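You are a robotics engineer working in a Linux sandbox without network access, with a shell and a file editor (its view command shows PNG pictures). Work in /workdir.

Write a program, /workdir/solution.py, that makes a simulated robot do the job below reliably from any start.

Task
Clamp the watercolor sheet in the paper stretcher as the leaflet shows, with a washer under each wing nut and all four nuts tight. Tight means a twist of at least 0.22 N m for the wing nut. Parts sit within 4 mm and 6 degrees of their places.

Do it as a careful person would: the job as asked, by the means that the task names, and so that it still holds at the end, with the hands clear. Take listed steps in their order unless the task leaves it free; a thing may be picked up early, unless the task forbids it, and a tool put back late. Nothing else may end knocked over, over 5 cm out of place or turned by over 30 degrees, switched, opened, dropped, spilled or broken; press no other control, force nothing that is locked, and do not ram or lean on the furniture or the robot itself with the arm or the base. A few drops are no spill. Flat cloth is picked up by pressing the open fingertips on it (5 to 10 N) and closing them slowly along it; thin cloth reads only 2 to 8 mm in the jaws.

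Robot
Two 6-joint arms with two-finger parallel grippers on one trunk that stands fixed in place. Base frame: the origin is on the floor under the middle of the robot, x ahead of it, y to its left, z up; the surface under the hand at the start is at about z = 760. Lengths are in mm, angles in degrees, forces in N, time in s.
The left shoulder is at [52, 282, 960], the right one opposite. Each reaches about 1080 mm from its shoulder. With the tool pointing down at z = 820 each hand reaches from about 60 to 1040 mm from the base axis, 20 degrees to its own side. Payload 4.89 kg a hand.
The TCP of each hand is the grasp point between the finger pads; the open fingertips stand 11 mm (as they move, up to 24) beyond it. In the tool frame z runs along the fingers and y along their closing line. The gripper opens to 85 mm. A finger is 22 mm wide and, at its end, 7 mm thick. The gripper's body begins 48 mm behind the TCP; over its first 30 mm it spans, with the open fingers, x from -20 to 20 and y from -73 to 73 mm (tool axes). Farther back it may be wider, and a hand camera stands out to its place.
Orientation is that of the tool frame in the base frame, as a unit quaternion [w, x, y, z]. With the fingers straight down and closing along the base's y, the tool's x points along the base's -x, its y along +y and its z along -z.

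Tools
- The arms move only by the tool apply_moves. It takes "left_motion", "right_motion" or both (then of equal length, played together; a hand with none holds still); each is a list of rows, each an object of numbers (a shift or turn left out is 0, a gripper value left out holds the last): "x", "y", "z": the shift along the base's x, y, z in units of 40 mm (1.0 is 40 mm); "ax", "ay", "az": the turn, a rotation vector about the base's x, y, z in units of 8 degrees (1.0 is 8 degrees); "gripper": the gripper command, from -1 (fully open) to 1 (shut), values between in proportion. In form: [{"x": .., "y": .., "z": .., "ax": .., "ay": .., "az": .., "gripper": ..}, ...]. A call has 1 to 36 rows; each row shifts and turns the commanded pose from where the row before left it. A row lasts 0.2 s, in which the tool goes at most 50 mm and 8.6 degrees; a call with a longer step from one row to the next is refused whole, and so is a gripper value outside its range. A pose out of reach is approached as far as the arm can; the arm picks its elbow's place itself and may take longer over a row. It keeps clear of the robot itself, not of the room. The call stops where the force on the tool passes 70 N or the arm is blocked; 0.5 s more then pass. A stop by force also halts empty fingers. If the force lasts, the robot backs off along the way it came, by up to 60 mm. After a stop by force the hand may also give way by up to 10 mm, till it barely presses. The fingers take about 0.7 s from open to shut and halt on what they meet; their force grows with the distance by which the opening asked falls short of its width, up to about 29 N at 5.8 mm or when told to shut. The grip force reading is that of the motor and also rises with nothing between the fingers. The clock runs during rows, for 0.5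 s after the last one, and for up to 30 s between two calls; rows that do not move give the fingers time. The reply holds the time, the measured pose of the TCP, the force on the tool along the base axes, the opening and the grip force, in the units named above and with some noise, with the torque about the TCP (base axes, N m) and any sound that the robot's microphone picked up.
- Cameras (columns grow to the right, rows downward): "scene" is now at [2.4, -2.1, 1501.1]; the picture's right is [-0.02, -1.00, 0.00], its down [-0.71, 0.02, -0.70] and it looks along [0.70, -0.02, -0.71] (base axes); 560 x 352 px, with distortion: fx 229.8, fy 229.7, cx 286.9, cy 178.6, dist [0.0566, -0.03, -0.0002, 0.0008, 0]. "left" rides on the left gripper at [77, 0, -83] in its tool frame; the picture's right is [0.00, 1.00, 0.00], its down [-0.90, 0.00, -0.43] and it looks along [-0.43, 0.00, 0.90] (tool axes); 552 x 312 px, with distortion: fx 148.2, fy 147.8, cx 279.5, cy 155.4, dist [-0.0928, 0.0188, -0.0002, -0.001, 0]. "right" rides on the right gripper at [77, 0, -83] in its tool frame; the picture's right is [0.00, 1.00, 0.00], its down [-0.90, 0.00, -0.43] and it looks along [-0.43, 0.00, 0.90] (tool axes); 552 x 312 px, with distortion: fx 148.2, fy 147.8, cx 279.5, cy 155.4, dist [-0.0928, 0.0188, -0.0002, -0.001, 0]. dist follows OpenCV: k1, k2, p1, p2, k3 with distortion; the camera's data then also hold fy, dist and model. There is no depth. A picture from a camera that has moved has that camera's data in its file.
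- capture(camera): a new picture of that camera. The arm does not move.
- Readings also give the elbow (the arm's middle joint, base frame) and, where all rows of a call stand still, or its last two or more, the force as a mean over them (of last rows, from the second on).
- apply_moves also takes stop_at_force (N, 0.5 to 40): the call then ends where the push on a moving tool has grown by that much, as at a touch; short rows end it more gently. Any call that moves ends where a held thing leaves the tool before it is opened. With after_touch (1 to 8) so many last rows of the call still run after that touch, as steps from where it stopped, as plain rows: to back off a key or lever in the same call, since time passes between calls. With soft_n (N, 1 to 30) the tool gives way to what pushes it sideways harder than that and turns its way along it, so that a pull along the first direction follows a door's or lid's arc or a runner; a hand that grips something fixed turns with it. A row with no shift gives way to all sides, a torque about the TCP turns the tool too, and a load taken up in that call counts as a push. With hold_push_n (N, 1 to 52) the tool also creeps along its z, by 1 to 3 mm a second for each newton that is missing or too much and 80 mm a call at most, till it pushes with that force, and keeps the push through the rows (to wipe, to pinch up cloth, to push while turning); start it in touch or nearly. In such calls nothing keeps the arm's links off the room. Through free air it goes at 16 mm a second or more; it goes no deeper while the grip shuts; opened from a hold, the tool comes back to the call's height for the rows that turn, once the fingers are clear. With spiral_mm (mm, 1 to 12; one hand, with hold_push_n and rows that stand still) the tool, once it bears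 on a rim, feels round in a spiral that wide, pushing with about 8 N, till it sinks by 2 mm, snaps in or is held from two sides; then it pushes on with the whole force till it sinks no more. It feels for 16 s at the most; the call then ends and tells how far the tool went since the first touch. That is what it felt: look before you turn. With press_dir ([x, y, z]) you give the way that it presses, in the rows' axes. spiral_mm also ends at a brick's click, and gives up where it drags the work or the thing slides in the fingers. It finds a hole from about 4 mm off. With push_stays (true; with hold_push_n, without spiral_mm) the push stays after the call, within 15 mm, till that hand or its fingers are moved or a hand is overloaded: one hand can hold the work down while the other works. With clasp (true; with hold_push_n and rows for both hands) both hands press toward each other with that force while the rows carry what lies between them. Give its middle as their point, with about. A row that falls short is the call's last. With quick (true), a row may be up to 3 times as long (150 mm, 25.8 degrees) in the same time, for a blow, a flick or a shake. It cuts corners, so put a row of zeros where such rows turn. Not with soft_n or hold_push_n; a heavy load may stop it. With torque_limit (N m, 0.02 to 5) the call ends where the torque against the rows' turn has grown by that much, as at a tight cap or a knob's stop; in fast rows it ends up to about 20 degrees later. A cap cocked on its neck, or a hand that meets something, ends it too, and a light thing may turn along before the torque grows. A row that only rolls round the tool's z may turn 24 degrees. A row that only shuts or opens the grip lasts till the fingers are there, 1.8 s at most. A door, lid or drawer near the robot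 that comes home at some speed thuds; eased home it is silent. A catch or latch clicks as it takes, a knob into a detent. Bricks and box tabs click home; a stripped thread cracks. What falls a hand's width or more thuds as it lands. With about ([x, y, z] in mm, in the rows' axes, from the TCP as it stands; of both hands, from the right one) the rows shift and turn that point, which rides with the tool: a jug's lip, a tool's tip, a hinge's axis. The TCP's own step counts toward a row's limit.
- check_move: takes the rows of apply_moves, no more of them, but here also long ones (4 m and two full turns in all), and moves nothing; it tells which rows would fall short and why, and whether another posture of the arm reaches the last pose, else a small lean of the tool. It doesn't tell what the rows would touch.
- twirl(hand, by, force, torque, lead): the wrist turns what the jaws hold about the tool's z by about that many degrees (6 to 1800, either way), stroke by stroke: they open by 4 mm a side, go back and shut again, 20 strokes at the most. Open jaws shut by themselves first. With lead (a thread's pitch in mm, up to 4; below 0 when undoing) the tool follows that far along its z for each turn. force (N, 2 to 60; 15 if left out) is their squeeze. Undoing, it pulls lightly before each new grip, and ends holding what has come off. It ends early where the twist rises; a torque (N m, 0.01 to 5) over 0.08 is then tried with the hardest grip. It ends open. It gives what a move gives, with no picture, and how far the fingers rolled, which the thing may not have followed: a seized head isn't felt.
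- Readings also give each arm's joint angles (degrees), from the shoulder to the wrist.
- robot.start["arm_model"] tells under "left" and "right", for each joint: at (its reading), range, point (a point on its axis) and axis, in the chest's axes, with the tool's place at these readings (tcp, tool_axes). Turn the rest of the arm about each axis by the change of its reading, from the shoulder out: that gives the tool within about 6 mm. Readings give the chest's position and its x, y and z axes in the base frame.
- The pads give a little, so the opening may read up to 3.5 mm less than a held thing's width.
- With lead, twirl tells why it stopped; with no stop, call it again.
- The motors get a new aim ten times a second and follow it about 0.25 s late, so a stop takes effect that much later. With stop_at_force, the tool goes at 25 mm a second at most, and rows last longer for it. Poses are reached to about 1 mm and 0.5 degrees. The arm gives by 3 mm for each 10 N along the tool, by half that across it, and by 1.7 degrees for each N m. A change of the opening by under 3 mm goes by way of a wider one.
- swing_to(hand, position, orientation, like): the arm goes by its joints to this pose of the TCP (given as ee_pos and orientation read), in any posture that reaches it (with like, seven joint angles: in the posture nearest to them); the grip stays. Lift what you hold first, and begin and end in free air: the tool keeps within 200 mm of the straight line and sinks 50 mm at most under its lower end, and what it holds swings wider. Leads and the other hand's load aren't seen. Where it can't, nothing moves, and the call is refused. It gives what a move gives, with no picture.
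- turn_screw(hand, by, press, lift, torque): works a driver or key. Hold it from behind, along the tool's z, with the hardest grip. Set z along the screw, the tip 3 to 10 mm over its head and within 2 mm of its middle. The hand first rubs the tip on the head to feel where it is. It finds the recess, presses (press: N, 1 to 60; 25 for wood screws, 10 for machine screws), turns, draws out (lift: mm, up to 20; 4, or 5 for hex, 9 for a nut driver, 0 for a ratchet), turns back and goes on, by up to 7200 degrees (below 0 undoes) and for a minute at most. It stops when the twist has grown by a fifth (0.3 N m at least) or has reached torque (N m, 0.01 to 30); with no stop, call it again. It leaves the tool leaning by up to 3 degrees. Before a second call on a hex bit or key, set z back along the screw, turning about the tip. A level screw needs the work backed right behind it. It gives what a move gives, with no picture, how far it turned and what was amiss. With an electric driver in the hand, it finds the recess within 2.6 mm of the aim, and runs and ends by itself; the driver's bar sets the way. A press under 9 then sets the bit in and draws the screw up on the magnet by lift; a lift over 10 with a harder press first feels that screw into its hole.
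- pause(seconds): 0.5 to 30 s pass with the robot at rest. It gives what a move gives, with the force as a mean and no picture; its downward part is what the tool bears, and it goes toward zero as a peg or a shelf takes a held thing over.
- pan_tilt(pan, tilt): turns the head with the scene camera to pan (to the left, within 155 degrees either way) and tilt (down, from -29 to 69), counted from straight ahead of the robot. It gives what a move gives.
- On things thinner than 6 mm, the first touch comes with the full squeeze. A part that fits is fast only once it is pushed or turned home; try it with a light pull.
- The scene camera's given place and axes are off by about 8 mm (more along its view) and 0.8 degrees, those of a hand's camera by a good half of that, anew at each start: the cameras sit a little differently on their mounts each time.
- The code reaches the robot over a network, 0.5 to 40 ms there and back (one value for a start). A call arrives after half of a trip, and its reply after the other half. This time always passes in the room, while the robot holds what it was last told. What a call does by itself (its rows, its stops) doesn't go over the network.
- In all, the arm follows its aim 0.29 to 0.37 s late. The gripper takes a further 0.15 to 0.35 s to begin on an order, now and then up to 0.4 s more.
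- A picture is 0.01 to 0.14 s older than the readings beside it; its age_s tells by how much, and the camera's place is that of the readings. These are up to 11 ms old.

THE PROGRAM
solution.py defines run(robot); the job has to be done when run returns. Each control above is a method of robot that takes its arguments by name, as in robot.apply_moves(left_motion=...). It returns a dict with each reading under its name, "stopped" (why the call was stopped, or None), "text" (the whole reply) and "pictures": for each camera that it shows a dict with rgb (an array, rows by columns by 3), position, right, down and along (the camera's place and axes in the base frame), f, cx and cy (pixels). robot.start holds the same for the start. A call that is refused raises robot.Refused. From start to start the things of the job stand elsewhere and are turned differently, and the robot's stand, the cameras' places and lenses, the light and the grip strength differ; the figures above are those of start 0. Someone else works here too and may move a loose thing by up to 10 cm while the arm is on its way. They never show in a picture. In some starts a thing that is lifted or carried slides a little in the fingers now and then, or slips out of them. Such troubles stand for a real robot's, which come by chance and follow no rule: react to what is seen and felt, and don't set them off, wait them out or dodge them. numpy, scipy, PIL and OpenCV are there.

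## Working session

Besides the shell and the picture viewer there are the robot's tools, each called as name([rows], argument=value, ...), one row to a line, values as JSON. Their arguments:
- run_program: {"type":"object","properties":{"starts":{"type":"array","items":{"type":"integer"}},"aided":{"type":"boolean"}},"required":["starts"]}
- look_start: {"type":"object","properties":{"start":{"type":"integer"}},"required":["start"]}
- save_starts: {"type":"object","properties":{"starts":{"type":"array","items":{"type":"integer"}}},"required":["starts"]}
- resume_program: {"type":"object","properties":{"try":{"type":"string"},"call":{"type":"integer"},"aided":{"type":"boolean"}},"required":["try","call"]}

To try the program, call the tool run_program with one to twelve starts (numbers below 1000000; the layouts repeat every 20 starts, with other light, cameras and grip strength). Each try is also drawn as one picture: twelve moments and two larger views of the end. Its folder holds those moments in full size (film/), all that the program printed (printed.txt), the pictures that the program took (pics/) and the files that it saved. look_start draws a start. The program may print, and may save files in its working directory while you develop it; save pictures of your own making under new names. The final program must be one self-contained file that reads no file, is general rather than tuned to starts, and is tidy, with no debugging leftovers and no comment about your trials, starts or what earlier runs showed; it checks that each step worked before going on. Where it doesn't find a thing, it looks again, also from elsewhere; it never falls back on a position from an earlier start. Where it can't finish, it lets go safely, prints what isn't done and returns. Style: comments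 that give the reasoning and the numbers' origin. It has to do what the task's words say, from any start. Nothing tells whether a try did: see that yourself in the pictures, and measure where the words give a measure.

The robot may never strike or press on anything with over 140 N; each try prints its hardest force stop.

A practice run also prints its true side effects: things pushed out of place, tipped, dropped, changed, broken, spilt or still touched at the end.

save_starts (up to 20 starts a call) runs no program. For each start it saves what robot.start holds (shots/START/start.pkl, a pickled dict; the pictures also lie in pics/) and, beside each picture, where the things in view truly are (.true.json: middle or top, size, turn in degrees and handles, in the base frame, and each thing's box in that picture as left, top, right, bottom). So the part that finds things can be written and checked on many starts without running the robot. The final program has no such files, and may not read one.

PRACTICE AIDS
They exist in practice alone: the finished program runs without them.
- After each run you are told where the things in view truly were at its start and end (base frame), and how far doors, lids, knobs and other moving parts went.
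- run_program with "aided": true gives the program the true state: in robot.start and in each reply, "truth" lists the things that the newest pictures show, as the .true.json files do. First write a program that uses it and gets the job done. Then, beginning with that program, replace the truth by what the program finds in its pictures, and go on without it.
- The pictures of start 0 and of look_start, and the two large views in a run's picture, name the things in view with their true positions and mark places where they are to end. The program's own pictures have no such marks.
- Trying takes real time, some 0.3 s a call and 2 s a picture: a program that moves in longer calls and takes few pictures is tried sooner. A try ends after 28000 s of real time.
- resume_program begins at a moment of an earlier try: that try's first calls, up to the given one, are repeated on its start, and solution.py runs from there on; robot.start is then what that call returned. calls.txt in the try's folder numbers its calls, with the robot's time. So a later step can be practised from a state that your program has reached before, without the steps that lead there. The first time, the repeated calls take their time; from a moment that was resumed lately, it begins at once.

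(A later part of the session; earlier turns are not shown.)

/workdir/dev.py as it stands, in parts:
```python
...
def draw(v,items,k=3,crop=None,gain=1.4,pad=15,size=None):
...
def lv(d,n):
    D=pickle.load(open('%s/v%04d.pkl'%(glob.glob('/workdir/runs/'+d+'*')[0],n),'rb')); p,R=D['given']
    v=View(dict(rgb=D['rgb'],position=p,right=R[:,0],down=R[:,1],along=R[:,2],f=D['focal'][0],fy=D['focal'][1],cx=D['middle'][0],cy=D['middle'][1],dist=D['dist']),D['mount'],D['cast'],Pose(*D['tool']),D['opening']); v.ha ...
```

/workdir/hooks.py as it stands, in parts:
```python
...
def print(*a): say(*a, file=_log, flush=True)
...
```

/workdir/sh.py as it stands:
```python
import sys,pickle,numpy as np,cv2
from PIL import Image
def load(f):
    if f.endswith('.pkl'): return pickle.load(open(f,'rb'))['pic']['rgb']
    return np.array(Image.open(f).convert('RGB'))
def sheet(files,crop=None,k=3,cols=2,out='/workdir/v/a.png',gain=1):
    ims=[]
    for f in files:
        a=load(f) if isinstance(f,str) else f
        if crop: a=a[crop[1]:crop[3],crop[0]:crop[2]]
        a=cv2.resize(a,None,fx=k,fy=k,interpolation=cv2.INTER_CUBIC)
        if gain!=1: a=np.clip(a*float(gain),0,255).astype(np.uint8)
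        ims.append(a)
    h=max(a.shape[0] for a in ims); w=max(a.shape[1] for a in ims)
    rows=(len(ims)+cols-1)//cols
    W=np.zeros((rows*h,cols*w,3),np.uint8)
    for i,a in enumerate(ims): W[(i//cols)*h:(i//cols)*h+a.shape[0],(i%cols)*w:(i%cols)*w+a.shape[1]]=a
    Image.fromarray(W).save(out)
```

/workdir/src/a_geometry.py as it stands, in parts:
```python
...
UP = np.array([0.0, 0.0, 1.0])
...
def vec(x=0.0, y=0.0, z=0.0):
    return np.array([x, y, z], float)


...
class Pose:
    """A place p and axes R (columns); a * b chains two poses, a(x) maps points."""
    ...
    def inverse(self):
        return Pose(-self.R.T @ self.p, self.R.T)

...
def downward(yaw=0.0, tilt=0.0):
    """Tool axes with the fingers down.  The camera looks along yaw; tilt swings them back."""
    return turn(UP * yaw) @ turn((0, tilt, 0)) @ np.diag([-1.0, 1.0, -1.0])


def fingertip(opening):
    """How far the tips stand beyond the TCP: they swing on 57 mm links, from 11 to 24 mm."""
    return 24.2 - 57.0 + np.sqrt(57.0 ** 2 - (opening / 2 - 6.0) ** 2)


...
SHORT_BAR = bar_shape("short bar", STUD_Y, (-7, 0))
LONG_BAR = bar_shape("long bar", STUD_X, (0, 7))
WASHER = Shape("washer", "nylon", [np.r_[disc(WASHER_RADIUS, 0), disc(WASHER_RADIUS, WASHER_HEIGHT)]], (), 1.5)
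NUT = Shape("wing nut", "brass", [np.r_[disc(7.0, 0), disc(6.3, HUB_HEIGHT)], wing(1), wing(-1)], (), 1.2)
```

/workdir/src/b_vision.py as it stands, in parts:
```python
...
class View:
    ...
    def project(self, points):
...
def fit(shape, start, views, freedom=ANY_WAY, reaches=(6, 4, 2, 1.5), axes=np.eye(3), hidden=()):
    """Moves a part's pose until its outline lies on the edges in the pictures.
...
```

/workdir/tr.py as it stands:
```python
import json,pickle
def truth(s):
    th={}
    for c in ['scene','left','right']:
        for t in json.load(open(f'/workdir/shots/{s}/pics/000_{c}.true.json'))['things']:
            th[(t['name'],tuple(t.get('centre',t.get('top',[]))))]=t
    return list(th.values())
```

View /workdir/v/a.png

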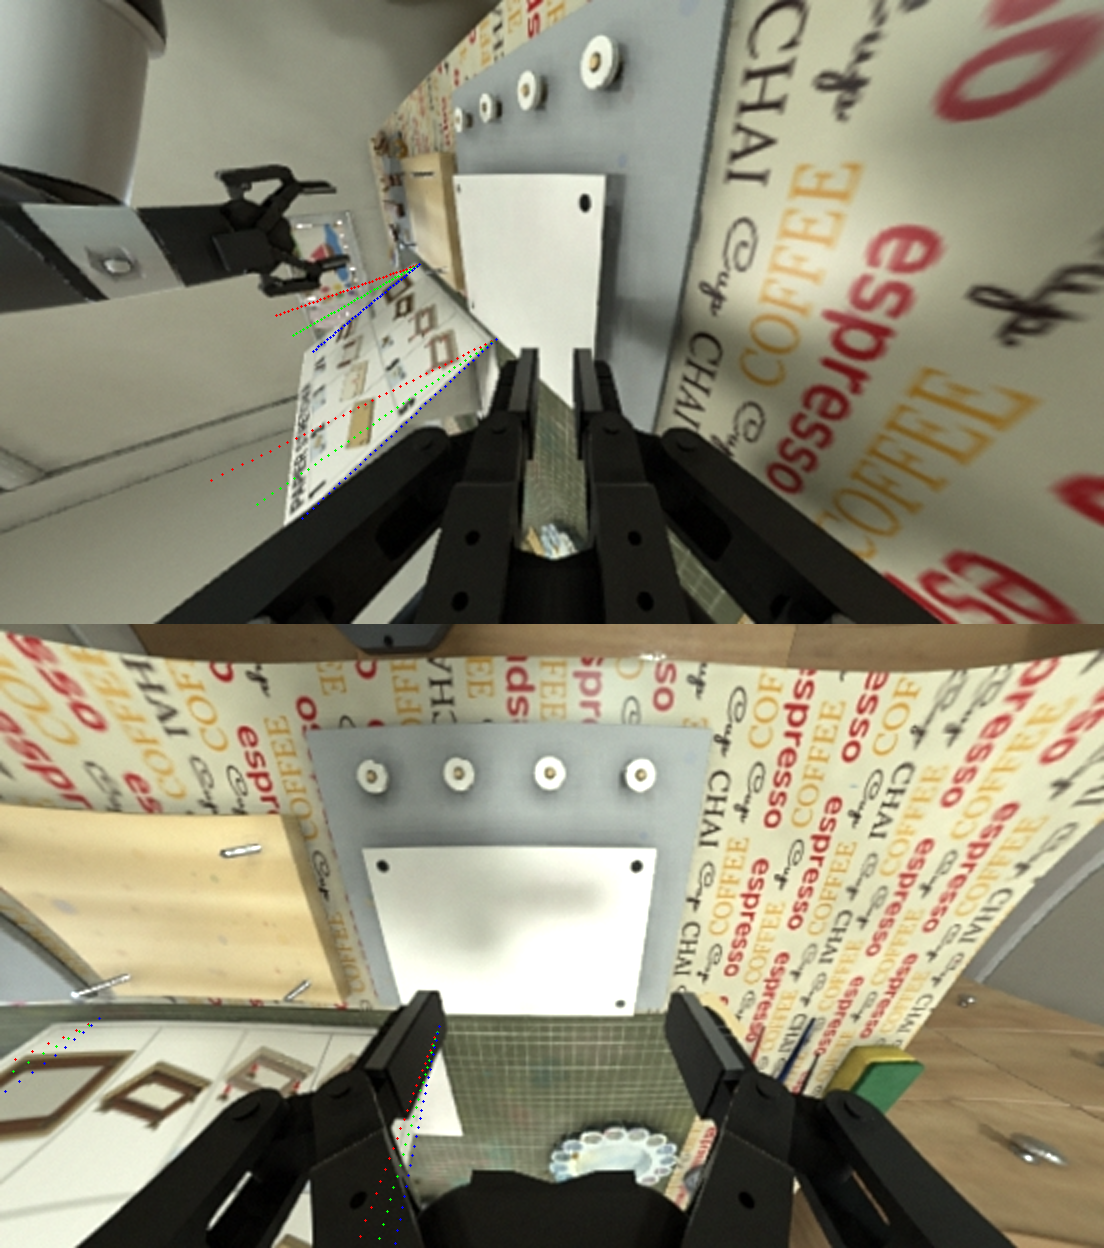

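```bash
cd /workdir && for s in 42 47 55; do echo == $s; grep -h "^put\|^depth\|^seated\|^left \|^right " runs/010_start$s/log.txt | sed -E 's/([0-9]\.[0-9]{2})[0-9]+/\1/g; s/stopped in row[^o]*\(.*off/STOP off/' | cut -c1-150; done; tail -30 runs/010_start47/log.txt | cut -c1-200
```

```text
== 42
left [ 1.12  1.2   7.46  0.18  0.28 -0.22] 760.50 0.12
right [  1.14  -4.59 -10.62  -0.15  -0.03  -0.31] 760.02 0.19
put short bar held 0.79 [-1.22  1.64  0.91] [-0.   -0.73  0.16] base 0.56 [ 0.76 -1.89  0.  ] -0.18
depth 5.49 None off [-0.    0.19]
seated 0.90
put short bar held 0.80 [1.55 1.46 1.48] [ 0.   -1.37  0.22] base 0.59 [-0.76 -2.92  0.  ] 0.13
depth -0.35 STOP off [0.01 0.54]
seated 1.05
put long bar held 0.81 [0.51 1.34 1.93] [-0.    0.13  0.09] base 0.41 [ 0.76 -0.31  0.  ] -0.99
depth 1.50 STOP off [ 0.15 -0.22]
seated 4.39
put long bar held 0.87 [-2.48  1.52  1.85] [-0.    0.35  0.22] base 0.49 [-1.81  0.16  0.  ] 1.17
depth 2.09 STOP off [-0.23 -0.42]
seated 4.20
put washer held 0.38 [-1.01  0.26  0.  ] [0. 0. 0.] base 0.74 [2.49 2.45 0.  ] -0.47
depth 5.39 None off [-0.11 -0.47]
seated 4.10
put washer held 0.33 [-0.99  0.34  0.  ] [0. 0. 0.] base 0.22 [-0.08 -3.04  0.  ] 0.77
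depth 0.30 STOP off [-0.2   0.25]
seated 3.59
put washer held 0.27 [0.03 0.18 0.  ] [0. 0. 0.] base 0.55 [0.1  2.78 0.  ] -0.86
depth 0.30 STOP off [0.35 0.11]
seated 3.69
put washer held 0.36 [-0.46  0.01  0.  ] [0. 0. 0.] base 0.67 [2.02 0.2  0.  ] -0.16
depth 3.19 STOP off [-0.11 -1.07]
seated 4.30
put wing nut held 0.09 [-1.07  0.15  0.  ] [0.   1.03 0.  ] base 0.62 [-2.34  0.09  0.  ] 0.25
depth 0.86 STOP off [-0.32 -0.36]
== 47
left [-5.55  3.37 -3.27  0.25 -0.25 -0.08] 760.08 0.14
right [ 2.56 -1.23  4.74  0.41 -0.14 -0.47] 759.98 0.15
put short bar held 0.73 [-1.73  0.57  0.3 ] [0.   0.34 0.13] base 0.59 [ 0.52 -0.45  0.  ] -0.07
depth 5.95 None off [-0.32  0.67]
seated 1.24
put short bar held 0.72 [-1.13  0.12  1.79] [ 0.   -1.03 -0.  ] base 0.77 [ 0.43 -2.08  0.  ] 0.24
depth 2.41 STOP off [0.16 1.41]
seated 1.28
put long bar held 0.84 [0.14 1.8  2.2 ] [-0.    0.75 -0.04] base 0.83 [0.33 2.23 0.  ] -0.08
depth 6.53 None off [ 0.36 -0.16]
seated 4.66
put long bar held 0.84 [-0.92  1.97  1.57] [-0.    1.38  0.34] base 0.95 [-2.36 -0.    0.  ] -0.03
depth 3.42 STOP off [1.   0.56]
seated 10.87
put washer held 0.43 [ 0.07  0.41 -0.  ] [0. 0. 0.] base 0.63 [0.15 0.86 0.  ] -0.07
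depth 6.09 None off [-0.04  0.19]
seated 4.10
put washer held 0.52 [0.37 0.2  0.  ] [0. 0. 0.] base 0.35 [-0.    0.05  0.  ] -0.29
depth 2.70 None off [-0.3  -0.12]
seated 11.49
put washer held 0.58 [-0.48  0.35  0.  ] [0. 0. 0.] base 0.86 [0.   0.11 0.  ] 0.18
depth -3.09 STOP off [-0.17 -0.29]
seated 2.99
put washer held 0.57 [0.36 0.14 0.  ] [0. 0. 0.] base 0.62 [-4.14 -7.24  0.  ] 0.56
depth 5.49 None off [-0.37  0.59]
seated 2.90
put wing nut held 0.57 [0.72 0.07 0.  ] [-0.   -3.59  0.  ] base 0.65 [0.05 0.   0.  ] 0.00
depth 1.28 STOP off [-0.02  0.16]
== 55
left [ 1.61  0.18 -8.26 -0.    0.14 -0.19] 760.06 0.24
right [ 3.12 -0.28  5.5   0.15 -0.04  0.08] 759.87 0.28
put short bar held 0.71 [-2.2  -0.57  0.24] [ 0.   -0.04 -0.05] base 0.39 [ 0.64 -0.08  0.  ] -0.65
depth 5.92 None off [-0.53 -0.05]
seated 1.07
put short bar held 0.69 [-1.01 -0.9  -0.01] [ 0.   -0.93 -0.08] base 0.44 [-1.11  0.21  0.  ] 0.32
depth 5.16 STOP off [-0.37  0.67]
seated 1.53
put long bar held 0.81 [ 0.22  1.16 -0.16] [ 0.   -0.04  0.2 ] base 0.72 [0.58 0.15 0.  ] 0.11
depth 5.49 None off [ 0.28 -1.09]
seated 5.90
put long bar held 0.83 [ 0.19  1.2  -1.49] [-0.   -1.41  0.16] base 0.70 [-0.03 -0.2   0.  ] -0.02
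depth 5.69 None off [ 0.26 -0.02]
seated 6.90
put washer held 0.5 [-1.61  0.1   0.  ] [0. 0. 0.] base 0.62 [-0.12 -0.9   0.  ] 0.15
depth 4.40 None off [-0.55 -0.2 ]
seated 9.79
put washer held 0.40 [6.49 0.08 0.  ] [0. 0. 0.] base 0.78 [-0.04 -0.45  0.  ] -0.53
depth 2.89 STOP off [0.19 0.19]
seated 3.40
put washer held 0.51 [-1.28 -0.12  0.  ] [0. 0. 0.] base 0.61 [ 0.03 -0.29  0.  ] 0.36
depth 4.89 None off [-0.5   1.05]
seated 9.30
put washer held 0.32 [-1.03 -0.17  0.  ] [0. 0. 0.] base 0.40 [-0.18 -1.66  0.  ] -2.28
depth 0.29 STOP off [-0.43 -0.69]
seated 13.90
put wing nut held 0.78 [-0.68 -0.61 -0.  ] [ 0.   0.5 -0. ] base 0.41 [2.49 0.65 0.  ] -1.09
depth 0.29 STOP off [0.16 0.19]
#252 t373 r n11 [535.7 -12.  838.9] yaw 89.6 lean 3.9 F [-2.2 -0.3  3.5] T [-0.03  0.    0.01] w 2.9   
#253 t376 r n8 [536.  -12.1 838.4] yaw -90.3 lean 3.9 F [-0.8 -1.   4.8] T [-0.05 -0.02  0.04] w 3.8 {'hold_push_n': 4, 'torque_limit': 0.3}  
STROKE 4 4.717553004650881 [-0.05 -0.02  0.04] None
#254 t380 r n11 [535.8 -11.5 838.5] yaw 89.8 lean 3.8 F [-2.3 -0.2  4.6] T [-0.01  0.06 -0.02] w 3.3   
#255 t383 r n8 [536.  -12.6 838. ] yaw -90.3 lean 3.7 F [-0.7 -4.2  2.1] T [ 0.   -0.01  0.03] w 3.9 {'hold_push_n': 4, 'torque_limit': 0.3}  
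STROKE 5 4.317553004650904 [ 0.   -0.01  0.03] None
#256 t388 r n11 [535.9 -11.7 838.1] yaw 89.6 lean 3.9 F [-2.7  0.   4.2] T [0.01 0.02 0.01] w 3.5   
#257 t390 r n8 [536.2 -12.3 837.5] yaw -90.4 lean 3.8 F [-1.  -2.9  3.1] T [0.02 0.02 0.03] w 3.6 {'hold_push_n': 4, 'torque_limit': 0.3}  
STROKE 6 3.817553004650904 [0.02 0.02 0.03] None
#258 t395 r n11 [535.9 -11.7 837.6] yaw 89.8 lean 3.9 F [-2.3  0.4  3.3] T [ 0.03  0.04 -0.02] w 3.3   
#259 t398 r n8 [536.3 -12.2 837.1] yaw -90.3 lean 3.9 F [-1.2 -3.5  3.8] T [ 0.   -0.01  0.02] w 3.7 {'hold_push_n': 4, 'torque_limit': 0.3}  
STROKE 7 3.4175530046509266 [ 0.   -0.01  0.02] None
#260 t403 r n11 [535.9 -11.8 837. ] yaw 89.6 lean 3.9 F [-1.7  0.   4.7] T [-0.04  0.01  0.01] w 3.0   
#261 t405 r n8 [536.6 -12.2 836.5] yaw -90.2 lean 3.8 F [-1.9 -4.9  5.8] T [0.04 0.01 0.02] w 3.6 {'hold_push_n': 4, 'torque_limit': 0.3}  
STROKE 8 2.817553004650904 [0.04 0.01 0.02] None
#262 t410 r n11 [536.3 -11.9 836.5] yaw 89.5 lean 3.8 F [-1.1 -0.4  4.7] T [-0.03  0.   -0.03] w 3.1   
#263 t413 r n8 [536.4 -12.  835.7] yaw -90.4 lean 3.8 F [-1.2 -0.8  5. ] T [-0.07 -0.01  0.05] w 3.5 {'hold_push_n': 4, 'torque_limit': 0.3}  
STROKE 9 2.0175530046509493 [-0.07 -0.01  0.05] None
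#264 t418 r n11 [536.  -12.  835.8] yaw 89.6 lean 3.9 F [-0.9 -0.2  4. ] T [-0.01 -0.01  0.01] w 2.9   
#265 t420 r n8 [536.4 -12.  835.3] yaw -90.3 lean 3.8 F [-1.4 -1.   3.9] T [-0.04  0.01  0.03] w 3.6 {'hold_push_n': 4, 'torque_limit': 0.3}  
STROKE 10 1.6175530046508584 [-0.04  0.01  0.03] None
#266 t425 r n11 [536.  -12.2 835.2] yaw 89.7 lean 3.9 F [-1.  -0.6  4.5] T [0.01 0.02 0.  ] w 3.2   
#267 t428 r n8 [536.5 -11.8 835.1] yaw -90.3 lean 4.0 F [-0.4  0.2  5. ] T [ 0.   -0.01  0.05] w 3.7 {'hold_push_n': 4, 'torque_limit': 0.3}  
STROKE 11 1.4175530046509266 [ 0.   -0.01  0.05] None
#268 t433 r n11 [536.3 -12.  835.2] yaw 89.7 lean 3.9 F [-0.9  0.6  4.5] T [ 0.    0.06 -0.02] w 3.7   
#269 t434 r n8 [536.5 -11.7 835.1] yaw 24.9 lean 4.0 F [0.1 0.7 0.6] T [ 0.03 -0.02 -0.31] w 3.7 {'hold_push_n': 4, 'torque_limit': 0.3} stopped in row 5 (right hand): the torque grew by the amount as
STROKE 12 1.4175530046509266 [ 0.03 -0.02 -0.31] stopped in row 5 (right hand): the torque grew by the amount asked; the commanded pose is now the measured one
#270 t436 r n1 [536.5 -11.7 835.1] yaw 27.5 lean 4.0 F [ 0.  -0.1  0.5] T [ 0.04  0.   -0.06] w 30.1   
#271 t437 r n1 [535.3 -11.9 868.1] yaw 27.4 lean 3.9 F [ 0.6 -0.4  0.8] T [ 0.    0.02 -0.05] w 30.1   
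#272 t440 r n11 [ 593.2 -479.4  906.7] yaw 0.3 lean 0.4 F [-0.1 -0.3  0.4] T [-0.02 -0.03  0.02] w 84.9   
```

```bash
cd /workdir && grep -B1 "^put .* bar" runs/010_start47/log.txt runs/010_start55/log.txt | grep look; cat > t15.py <<'E'
from dev import *
import re
ims=[]
for d in ('010_start47','010_start55'):
    L=open('runs/'+d+'/log.txt').read().split('\n')
    ns=[(int(re.match(r'#(\d+)',L[i-1]).group(1)),SHORT_BAR if 'short' in l else LONG_BAR) for i,l in enumerate(L) if re.match('put .* bar',l)]
    for n,s in ns[1:3]:
        v=lv(d,n); g=Pose(vec(z=-4)+UP*fingertip(26),downward())
        p=fit(s,v.tool*g.inverse(),[v],(10,1,3,0,5,.5),(6,4,2,1.5),v.tool.R)
        print((v.tool.inverse()*p).p)
        ims.append(draw(v,[(s,p)],k=3,crop=(200,60,360,260),gain=1.8))
sheet(ims,k=1,cols=2)
E
python3 t15.py
```

```text
runs/010_start47/log.txt-#64 look right
runs/010_start47/log.txt-#86 look right
runs/010_start47/log.txt-#108 look right
runs/010_start47/log.txt-#128 look right
runs/010_start55/log.txt-#63 look right
runs/010_start55/log.txt-#82 look right
runs/010_start55/log.txt-#105 look right
runs/010_start55/log.txt-#127 look right
[-1.26  0.11 22.19]
[ 0.53  1.8  23.88]
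[-1.27 -0.9  19.75]
[ 0.2   1.16 19.22]
```

View /workdir/v/a.png

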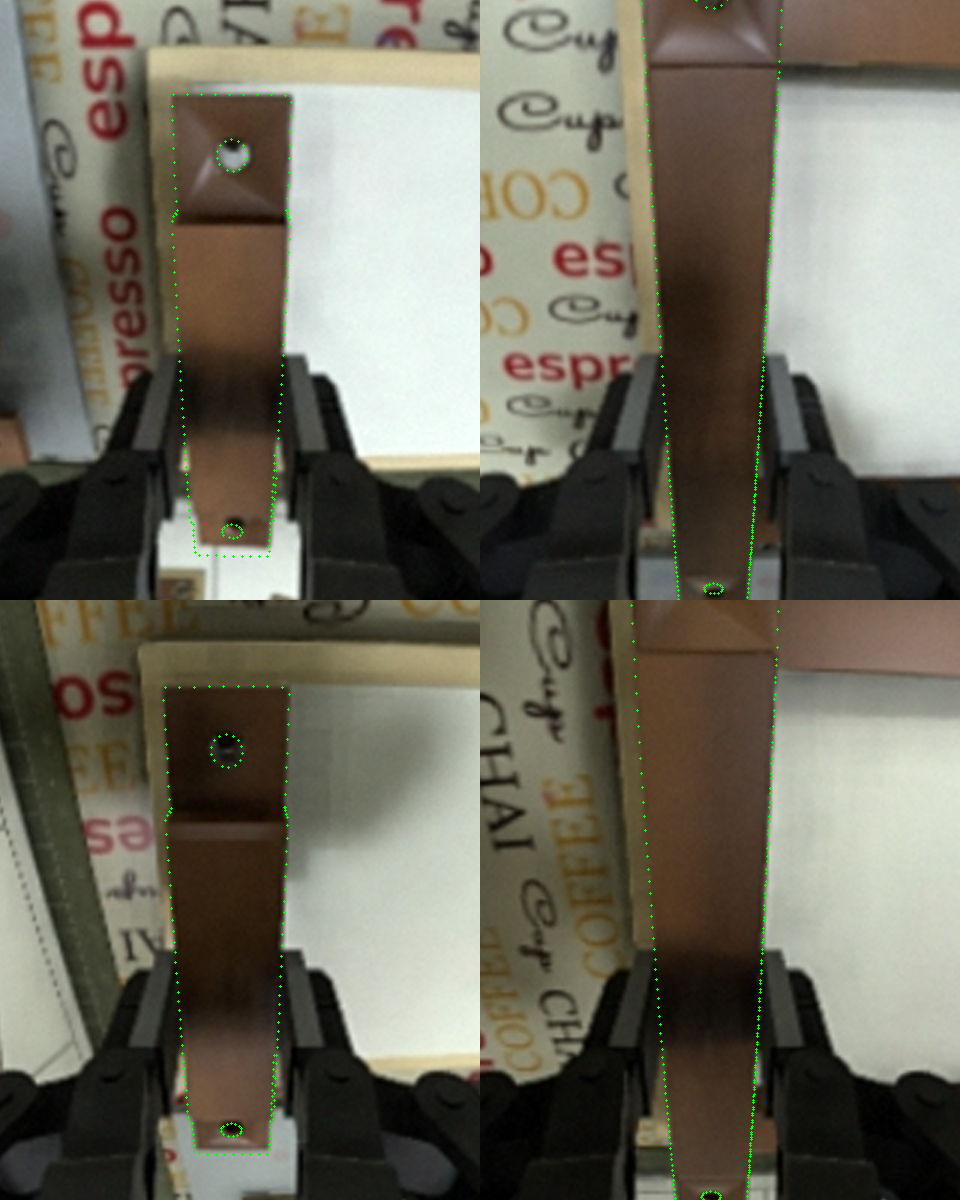

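```bash
cd /workdir && for s in 42 47 55; do echo == $s; sed -n '/^put wing/,$p' runs/010_start$s/log.txt | grep -v "n11 \|^STROKE\|^$" | head -24 | cut -c1-175 | grep "^#\|depth\|SPIR"; done
```

```text
== 42
#238 t341 r n3 [643.4 209.5 846.6] yaw 89.8 lean 0.9 F [ 1.2 -0.7 -0.2] T [ 0.   -0.03 -0.02] w 3.2   
#239 t342 r n3 [643.4 209.5 846.5] yaw 89.8 lean 0.9 F [ 0.4 -0.7 -0.5] T [0.02 0.   0.02] w 3.2   
#240 t343 r n3 [643.3 209.6 846.4] yaw 90.4 lean 0.9 F [-0.7  0.7 -0.4] T [-0.03 -0.01  0.02] w 3.2   
#241 t345 r n6 [642.5 209.5 842.4] yaw 90.5 lean 0.7 F [-0.3  0.8  1.2] T [-0.08  0.03  0.04] w 3.2 {'stop_at_force': 4} stopped in row 6 (right hand): the force on the tool c
depth 0.8612000317593811 stopped in row 6 (right hand): the force on the tool changed by as much as was asked; the commanded pose now lies on the row's line, as far along as t
#242 t353 r n3 [643.3 212.  842.1] yaw 90.1 lean 1.2 F [-0.5 -3.5  2.1] T [0.08 0.02 0.01] w 3.2 {'hold_push_n': 8, 'spiral_mm': 4} stopped in row 3 (right hand): it sank and 
SPIRAL time_s: 352.6
#243 t355 r n8 [643.6 215.1 841.7] yaw -89.8 lean 1.1 F [0.4 7.2 3.2] T [ 0.   -0.01  0.03] w 3.2 {'hold_push_n': 4, 'torque_limit': 0.3}  
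#245 t363 r n8 [643.2 213.9 839.3] yaw -89.8 lean 0.9 F [-2.4 -0.6  5.1] T [-0.01  0.07  0.01] w 3.6 {'hold_push_n': 4, 'torque_limit': 0.3}  
#247 t370 r n8 [643.2 213.5 839.4] yaw -89.7 lean 1.3 F [-1.2  0.2  5.1] T [-0.07  0.    0.03] w 3.5 {'hold_push_n': 4, 'torque_limit': 0.3}  
#249 t378 r n8 [643.4 213.9 839. ] yaw -89.7 lean 1.2 F [-1.7  0.4  3.9] T [-0.03  0.04  0.02] w 3.4 {'hold_push_n': 4, 'torque_limit': 0.3}  
#251 t385 r n8 [643.4 213.4 838.4] yaw -89.7 lean 1.2 F [-0.6 -0.8  4. ] T [-0.05  0.03  0.04] w 3.7 {'hold_push_n': 4, 'torque_limit': 0.3}  
#253 t393 r n8 [643.2 213.8 837.6] yaw -89.8 lean 1.2 F [-1.3 -0.5  5. ] T [0.01 0.01 0.02] w 3.4 {'hold_push_n': 4, 'torque_limit': 0.3}  
#255 t400 r n8 [643.  213.8 837.3] yaw -89.8 lean 1.1 F [-1.1  3.2  3.4] T [-0.05  0.02  0.05] w 3.6 {'hold_push_n': 4, 'torque_limit': 0.3}  
#257 t408 r n8 [643.4 213.7 837.1] yaw -89.8 lean 1.1 F [-0.9  2.8  3.5] T [-0.08  0.03  0.02] w 3.3 {'hold_push_n': 4, 'torque_limit': 0.3}  
== 47
#242 t336 r n3 [539.5 -12.6 846.2] yaw 89.7 lean 3.8 F [ 0.2  0.1 -0.3] T [-0.01  0.01 -0.02] w 3.4   
#243 t338 r n6 [539.4 -12.2 841.6] yaw 89.7 lean 3.9 F [-0.1  0.7  0.9] T [ 0.05  0.01 -0.01] w 3.4 {'stop_at_force': 4} stopped in row 6 (right hand): the force on the tool c
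depth 1.2824469953491189 stopped in row 6 (right hand): the force on the tool changed by as much as was asked; the commanded pose now lies on the row's line, as far along as t
#244 t344 r n3 [535.6 -10.6 841.5] yaw 89.6 lean 4.2 F [-2.7  4.   1.9] T [ 0.06  0.04 -0.02] w 3.4 {'hold_push_n': 8, 'spiral_mm': 4} stopped in row 3 (right hand): it sank a
SPIRAL time_s: 343.6
#245 t346 r n8 [535.1 -13.4 840.9] yaw -90.4 lean 3.7 F [-3.4 -4.9  3.6] T [-0.15  0.09  0.05] w 3.8 {'hold_push_n': 4, 'torque_limit': 0.3}  
#247 t354 r n8 [536.6 -10.2 839.7] yaw -90.0 lean 4.3 F [1.6 5.1 3.2] T [-0.02 -0.04  0.06] w 3.4 {'hold_push_n': 4, 'torque_limit': 0.3}  
#249 t361 r n8 [536.7 -11.9 839.2] yaw -90.6 lean 3.9 F [-1.2 -0.2  4.8] T [-0.07  0.    0.04] w 3.4 {'hold_push_n': 4, 'torque_limit': 0.3}  
#251 t368 r n8 [536.5 -12.  838.9] yaw -90.4 lean 3.9 F [ 0.5 -0.7  2.8] T [-0.03 -0.02  0.02] w 3.7 {'hold_push_n': 4, 'torque_limit': 0.3}  
#253 t376 r n8 [536.  -12.1 838.4] yaw -90.3 lean 3.9 F [-0.8 -1.   4.8] T [-0.05 -0.02  0.04] w 3.8 {'hold_push_n': 4, 'torque_limit': 0.3}  
#255 t383 r n8 [536.  -12.6 838. ] yaw -90.3 lean 3.7 F [-0.7 -4.2  2.1] T [ 0.   -0.01  0.03] w 3.9 {'hold_push_n': 4, 'torque_limit': 0.3}  
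#257 t390 r n8 [536.2 -12.3 837.5] yaw -90.4 lean 3.8 F [-1.  -2.9  3.1] T [0.02 0.02 0.03] w 3.6 {'hold_push_n': 4, 'torque_limit': 0.3}  
#259 t398 r n8 [536.3 -12.2 837.1] yaw -90.3 lean 3.9 F [-1.2 -3.5  3.8] T [ 0.   -0.01  0.02] w 3.7 {'hold_push_n': 4, 'torque_limit': 0.3}  
#261 t405 r n8 [536.6 -12.2 836.5] yaw -90.2 lean 3.8 F [-1.9 -4.9  5.8] T [0.04 0.01 0.02] w 3.6 {'hold_push_n': 4, 'torque_limit': 0.3}  
#263 t413 r n8 [536.4 -12.  835.7] yaw -90.4 lean 3.8 F [-1.2 -0.8  5. ] T [-0.07 -0.01  0.05] w 3.5 {'hold_push_n': 4, 'torque_limit': 0.3}  
== 55
#244 t341 r n3 [464.1 -10.7 846.1] yaw 89.0 lean 0.8 F [ 0.5  1.1 -0.5] T [ 0.   -0.02  0.02] w 3.0   
#245 t343 r n6 [464.  -10.5 842.9] yaw 89.0 lean 0.9 F [ 0.6 -0.9  0.2] T [ 0.01  0.   -0.01] w 3.0 {'stop_at_force': 4} stopped in row 5 (right hand): the force on the tool c
depth 0.29190442130504834 stopped in row 5 (right hand): the force on the tool changed by as much as was asked; the commanded pose now lies on the row's line, as far along as 
#246 t355 r n3 [455.1 -10.  841.4] yaw 88.1 lean 1.1 F [3.1 3.8 6. ] T [0.04 0.02 0.01] w 3.0 {'hold_push_n': 8, 'spiral_mm': 4}  
SPIRAL time_s: 354.7
#247 t357 r n8 [454.5 -12.2 840.9] yaw -91.8 lean 1.0 F [ 0.9 -0.8  4.1] T [-0.08 -0.02  0.04] w 3.5 {'hold_push_n': 4, 'torque_limit': 0.3}  
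#249 t365 r n8 [454.1 -11.2 839.4] yaw -91.7 lean 0.6 F [1.2 3.6 2.1] T [0.04 0.02 0.06] w 3.4 {'hold_push_n': 4, 'torque_limit': 0.3}  
#251 t372 r n8 [453.7 -10.9 839.1] yaw -91.9 lean 0.7 F [-0.8  3.   4.8] T [-0.08  0.01  0.05] w 3.6 {'hold_push_n': 4, 'torque_limit': 0.3}  
#253 t380 r n8 [453.5 -10.6 838.7] yaw -91.9 lean 0.6 F [-1.3  1.9  5.2] T [-0.01  0.02  0.02] w 3.4 {'hold_push_n': 4, 'torque_limit': 0.3}  
#255 t387 r n8 [453.6 -10.6 838.1] yaw -91.7 lean 0.5 F [-0.8  3.3  4.4] T [0.01 0.   0.05] w 3.5 {'hold_push_n': 4, 'torque_limit': 0.3}  
#257 t395 r n8 [453.3 -11.1 837.5] yaw -91.9 lean 0.8 F [-1.2  2.1  4.3] T [-0.04  0.02  0.01] w 3.8 {'hold_push_n': 4, 'torque_limit': 0.3}  
#259 t403 r n8 [453.3 -10.6 836.9] yaw -91.6 lean 0.8 F [-1.4  2.7  4.4] T [-0.04  0.    0.03] w 3.6 {'hold_push_n': 4, 'torque_limit': 0.3}  
#261 t410 r n8 [453.5 -11.3 836.4] yaw -91.8 lean 0.9 F [-1.  -0.8  2.4] T [-0.07 -0.01  0.02] w 3.7 {'hold_push_n': 4, 'torque_limit': 0.3}  
#263 t417 r n8 [453.4 -11.2 836.1] yaw -91.8 lean 0.9 F [-1.6 -0.5  3.6] T [0.   0.04 0.03] w 3.7 {'hold_push_n': 4, 'torque_limit': 0.3}  
#265 t424 r n8 [453.3 -11.6 835.6] yaw -92.0 lean 0.9 F [-0.9 -1.1  5. ] T [ 0.   -0.04  0.03] w 3.5 {'hold_push_n': 4, 'torque_limit': 0.3}  
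```

```bash
cd /workdir && cat > t16.py <<'E'
from dev import *
import re
ims=[]
for d in ('010_start42','010_start47','010_start55'):
    L=open('runs/'+d+'/log.txt').read().split('\n')
    ns=[(int(re.match(r'#(\d+)',L[i-1]).group(1)),WASHER if 'washer' in l else NUT) for i,l in enumerate(L) if re.match('put w',l)]
    for n,s in ns:
        v=lv(d,n); g=Pose(vec(z=-1)+UP*fingertip(20),downward()) if s is WASHER else Pose(vec(z=12)+UP*fingertip(4),downward())
        p=v.tool*g.inverse()
        c=v.project(p.p).astype(int)
        ims.append(draw(v,[(s,p)],k=5,crop=(c[0]-25,c[1]-28,c[0]+25,c[1]+22),gain=1.8))
sheet(ims,k=1,cols=5)
E
python3 t16.py; python3 -c "
import tr
for s in (13,14,16,17):
    print(s,[(t['centre'],t['tilt'],t['yaw'],t['foot_top_z']) for t in tr.truth(s) if t['name']=='wing nut' and t['tilt']>2])"
```

```text
13 [([631.0, -452.0, 772.0], 25, 130.0, [757.0, 786.0])]
14 [([627.0, -367.0, 767.0], 90, 6.0, [755.0, 778.0])]
16 [([540.0, -382.0, 767.0], 90, -80.0, [755.0, 778.0])]
17 [([532.0, -297.0, 767.0], 90, -85.0, [755.0, 778.0])]
```

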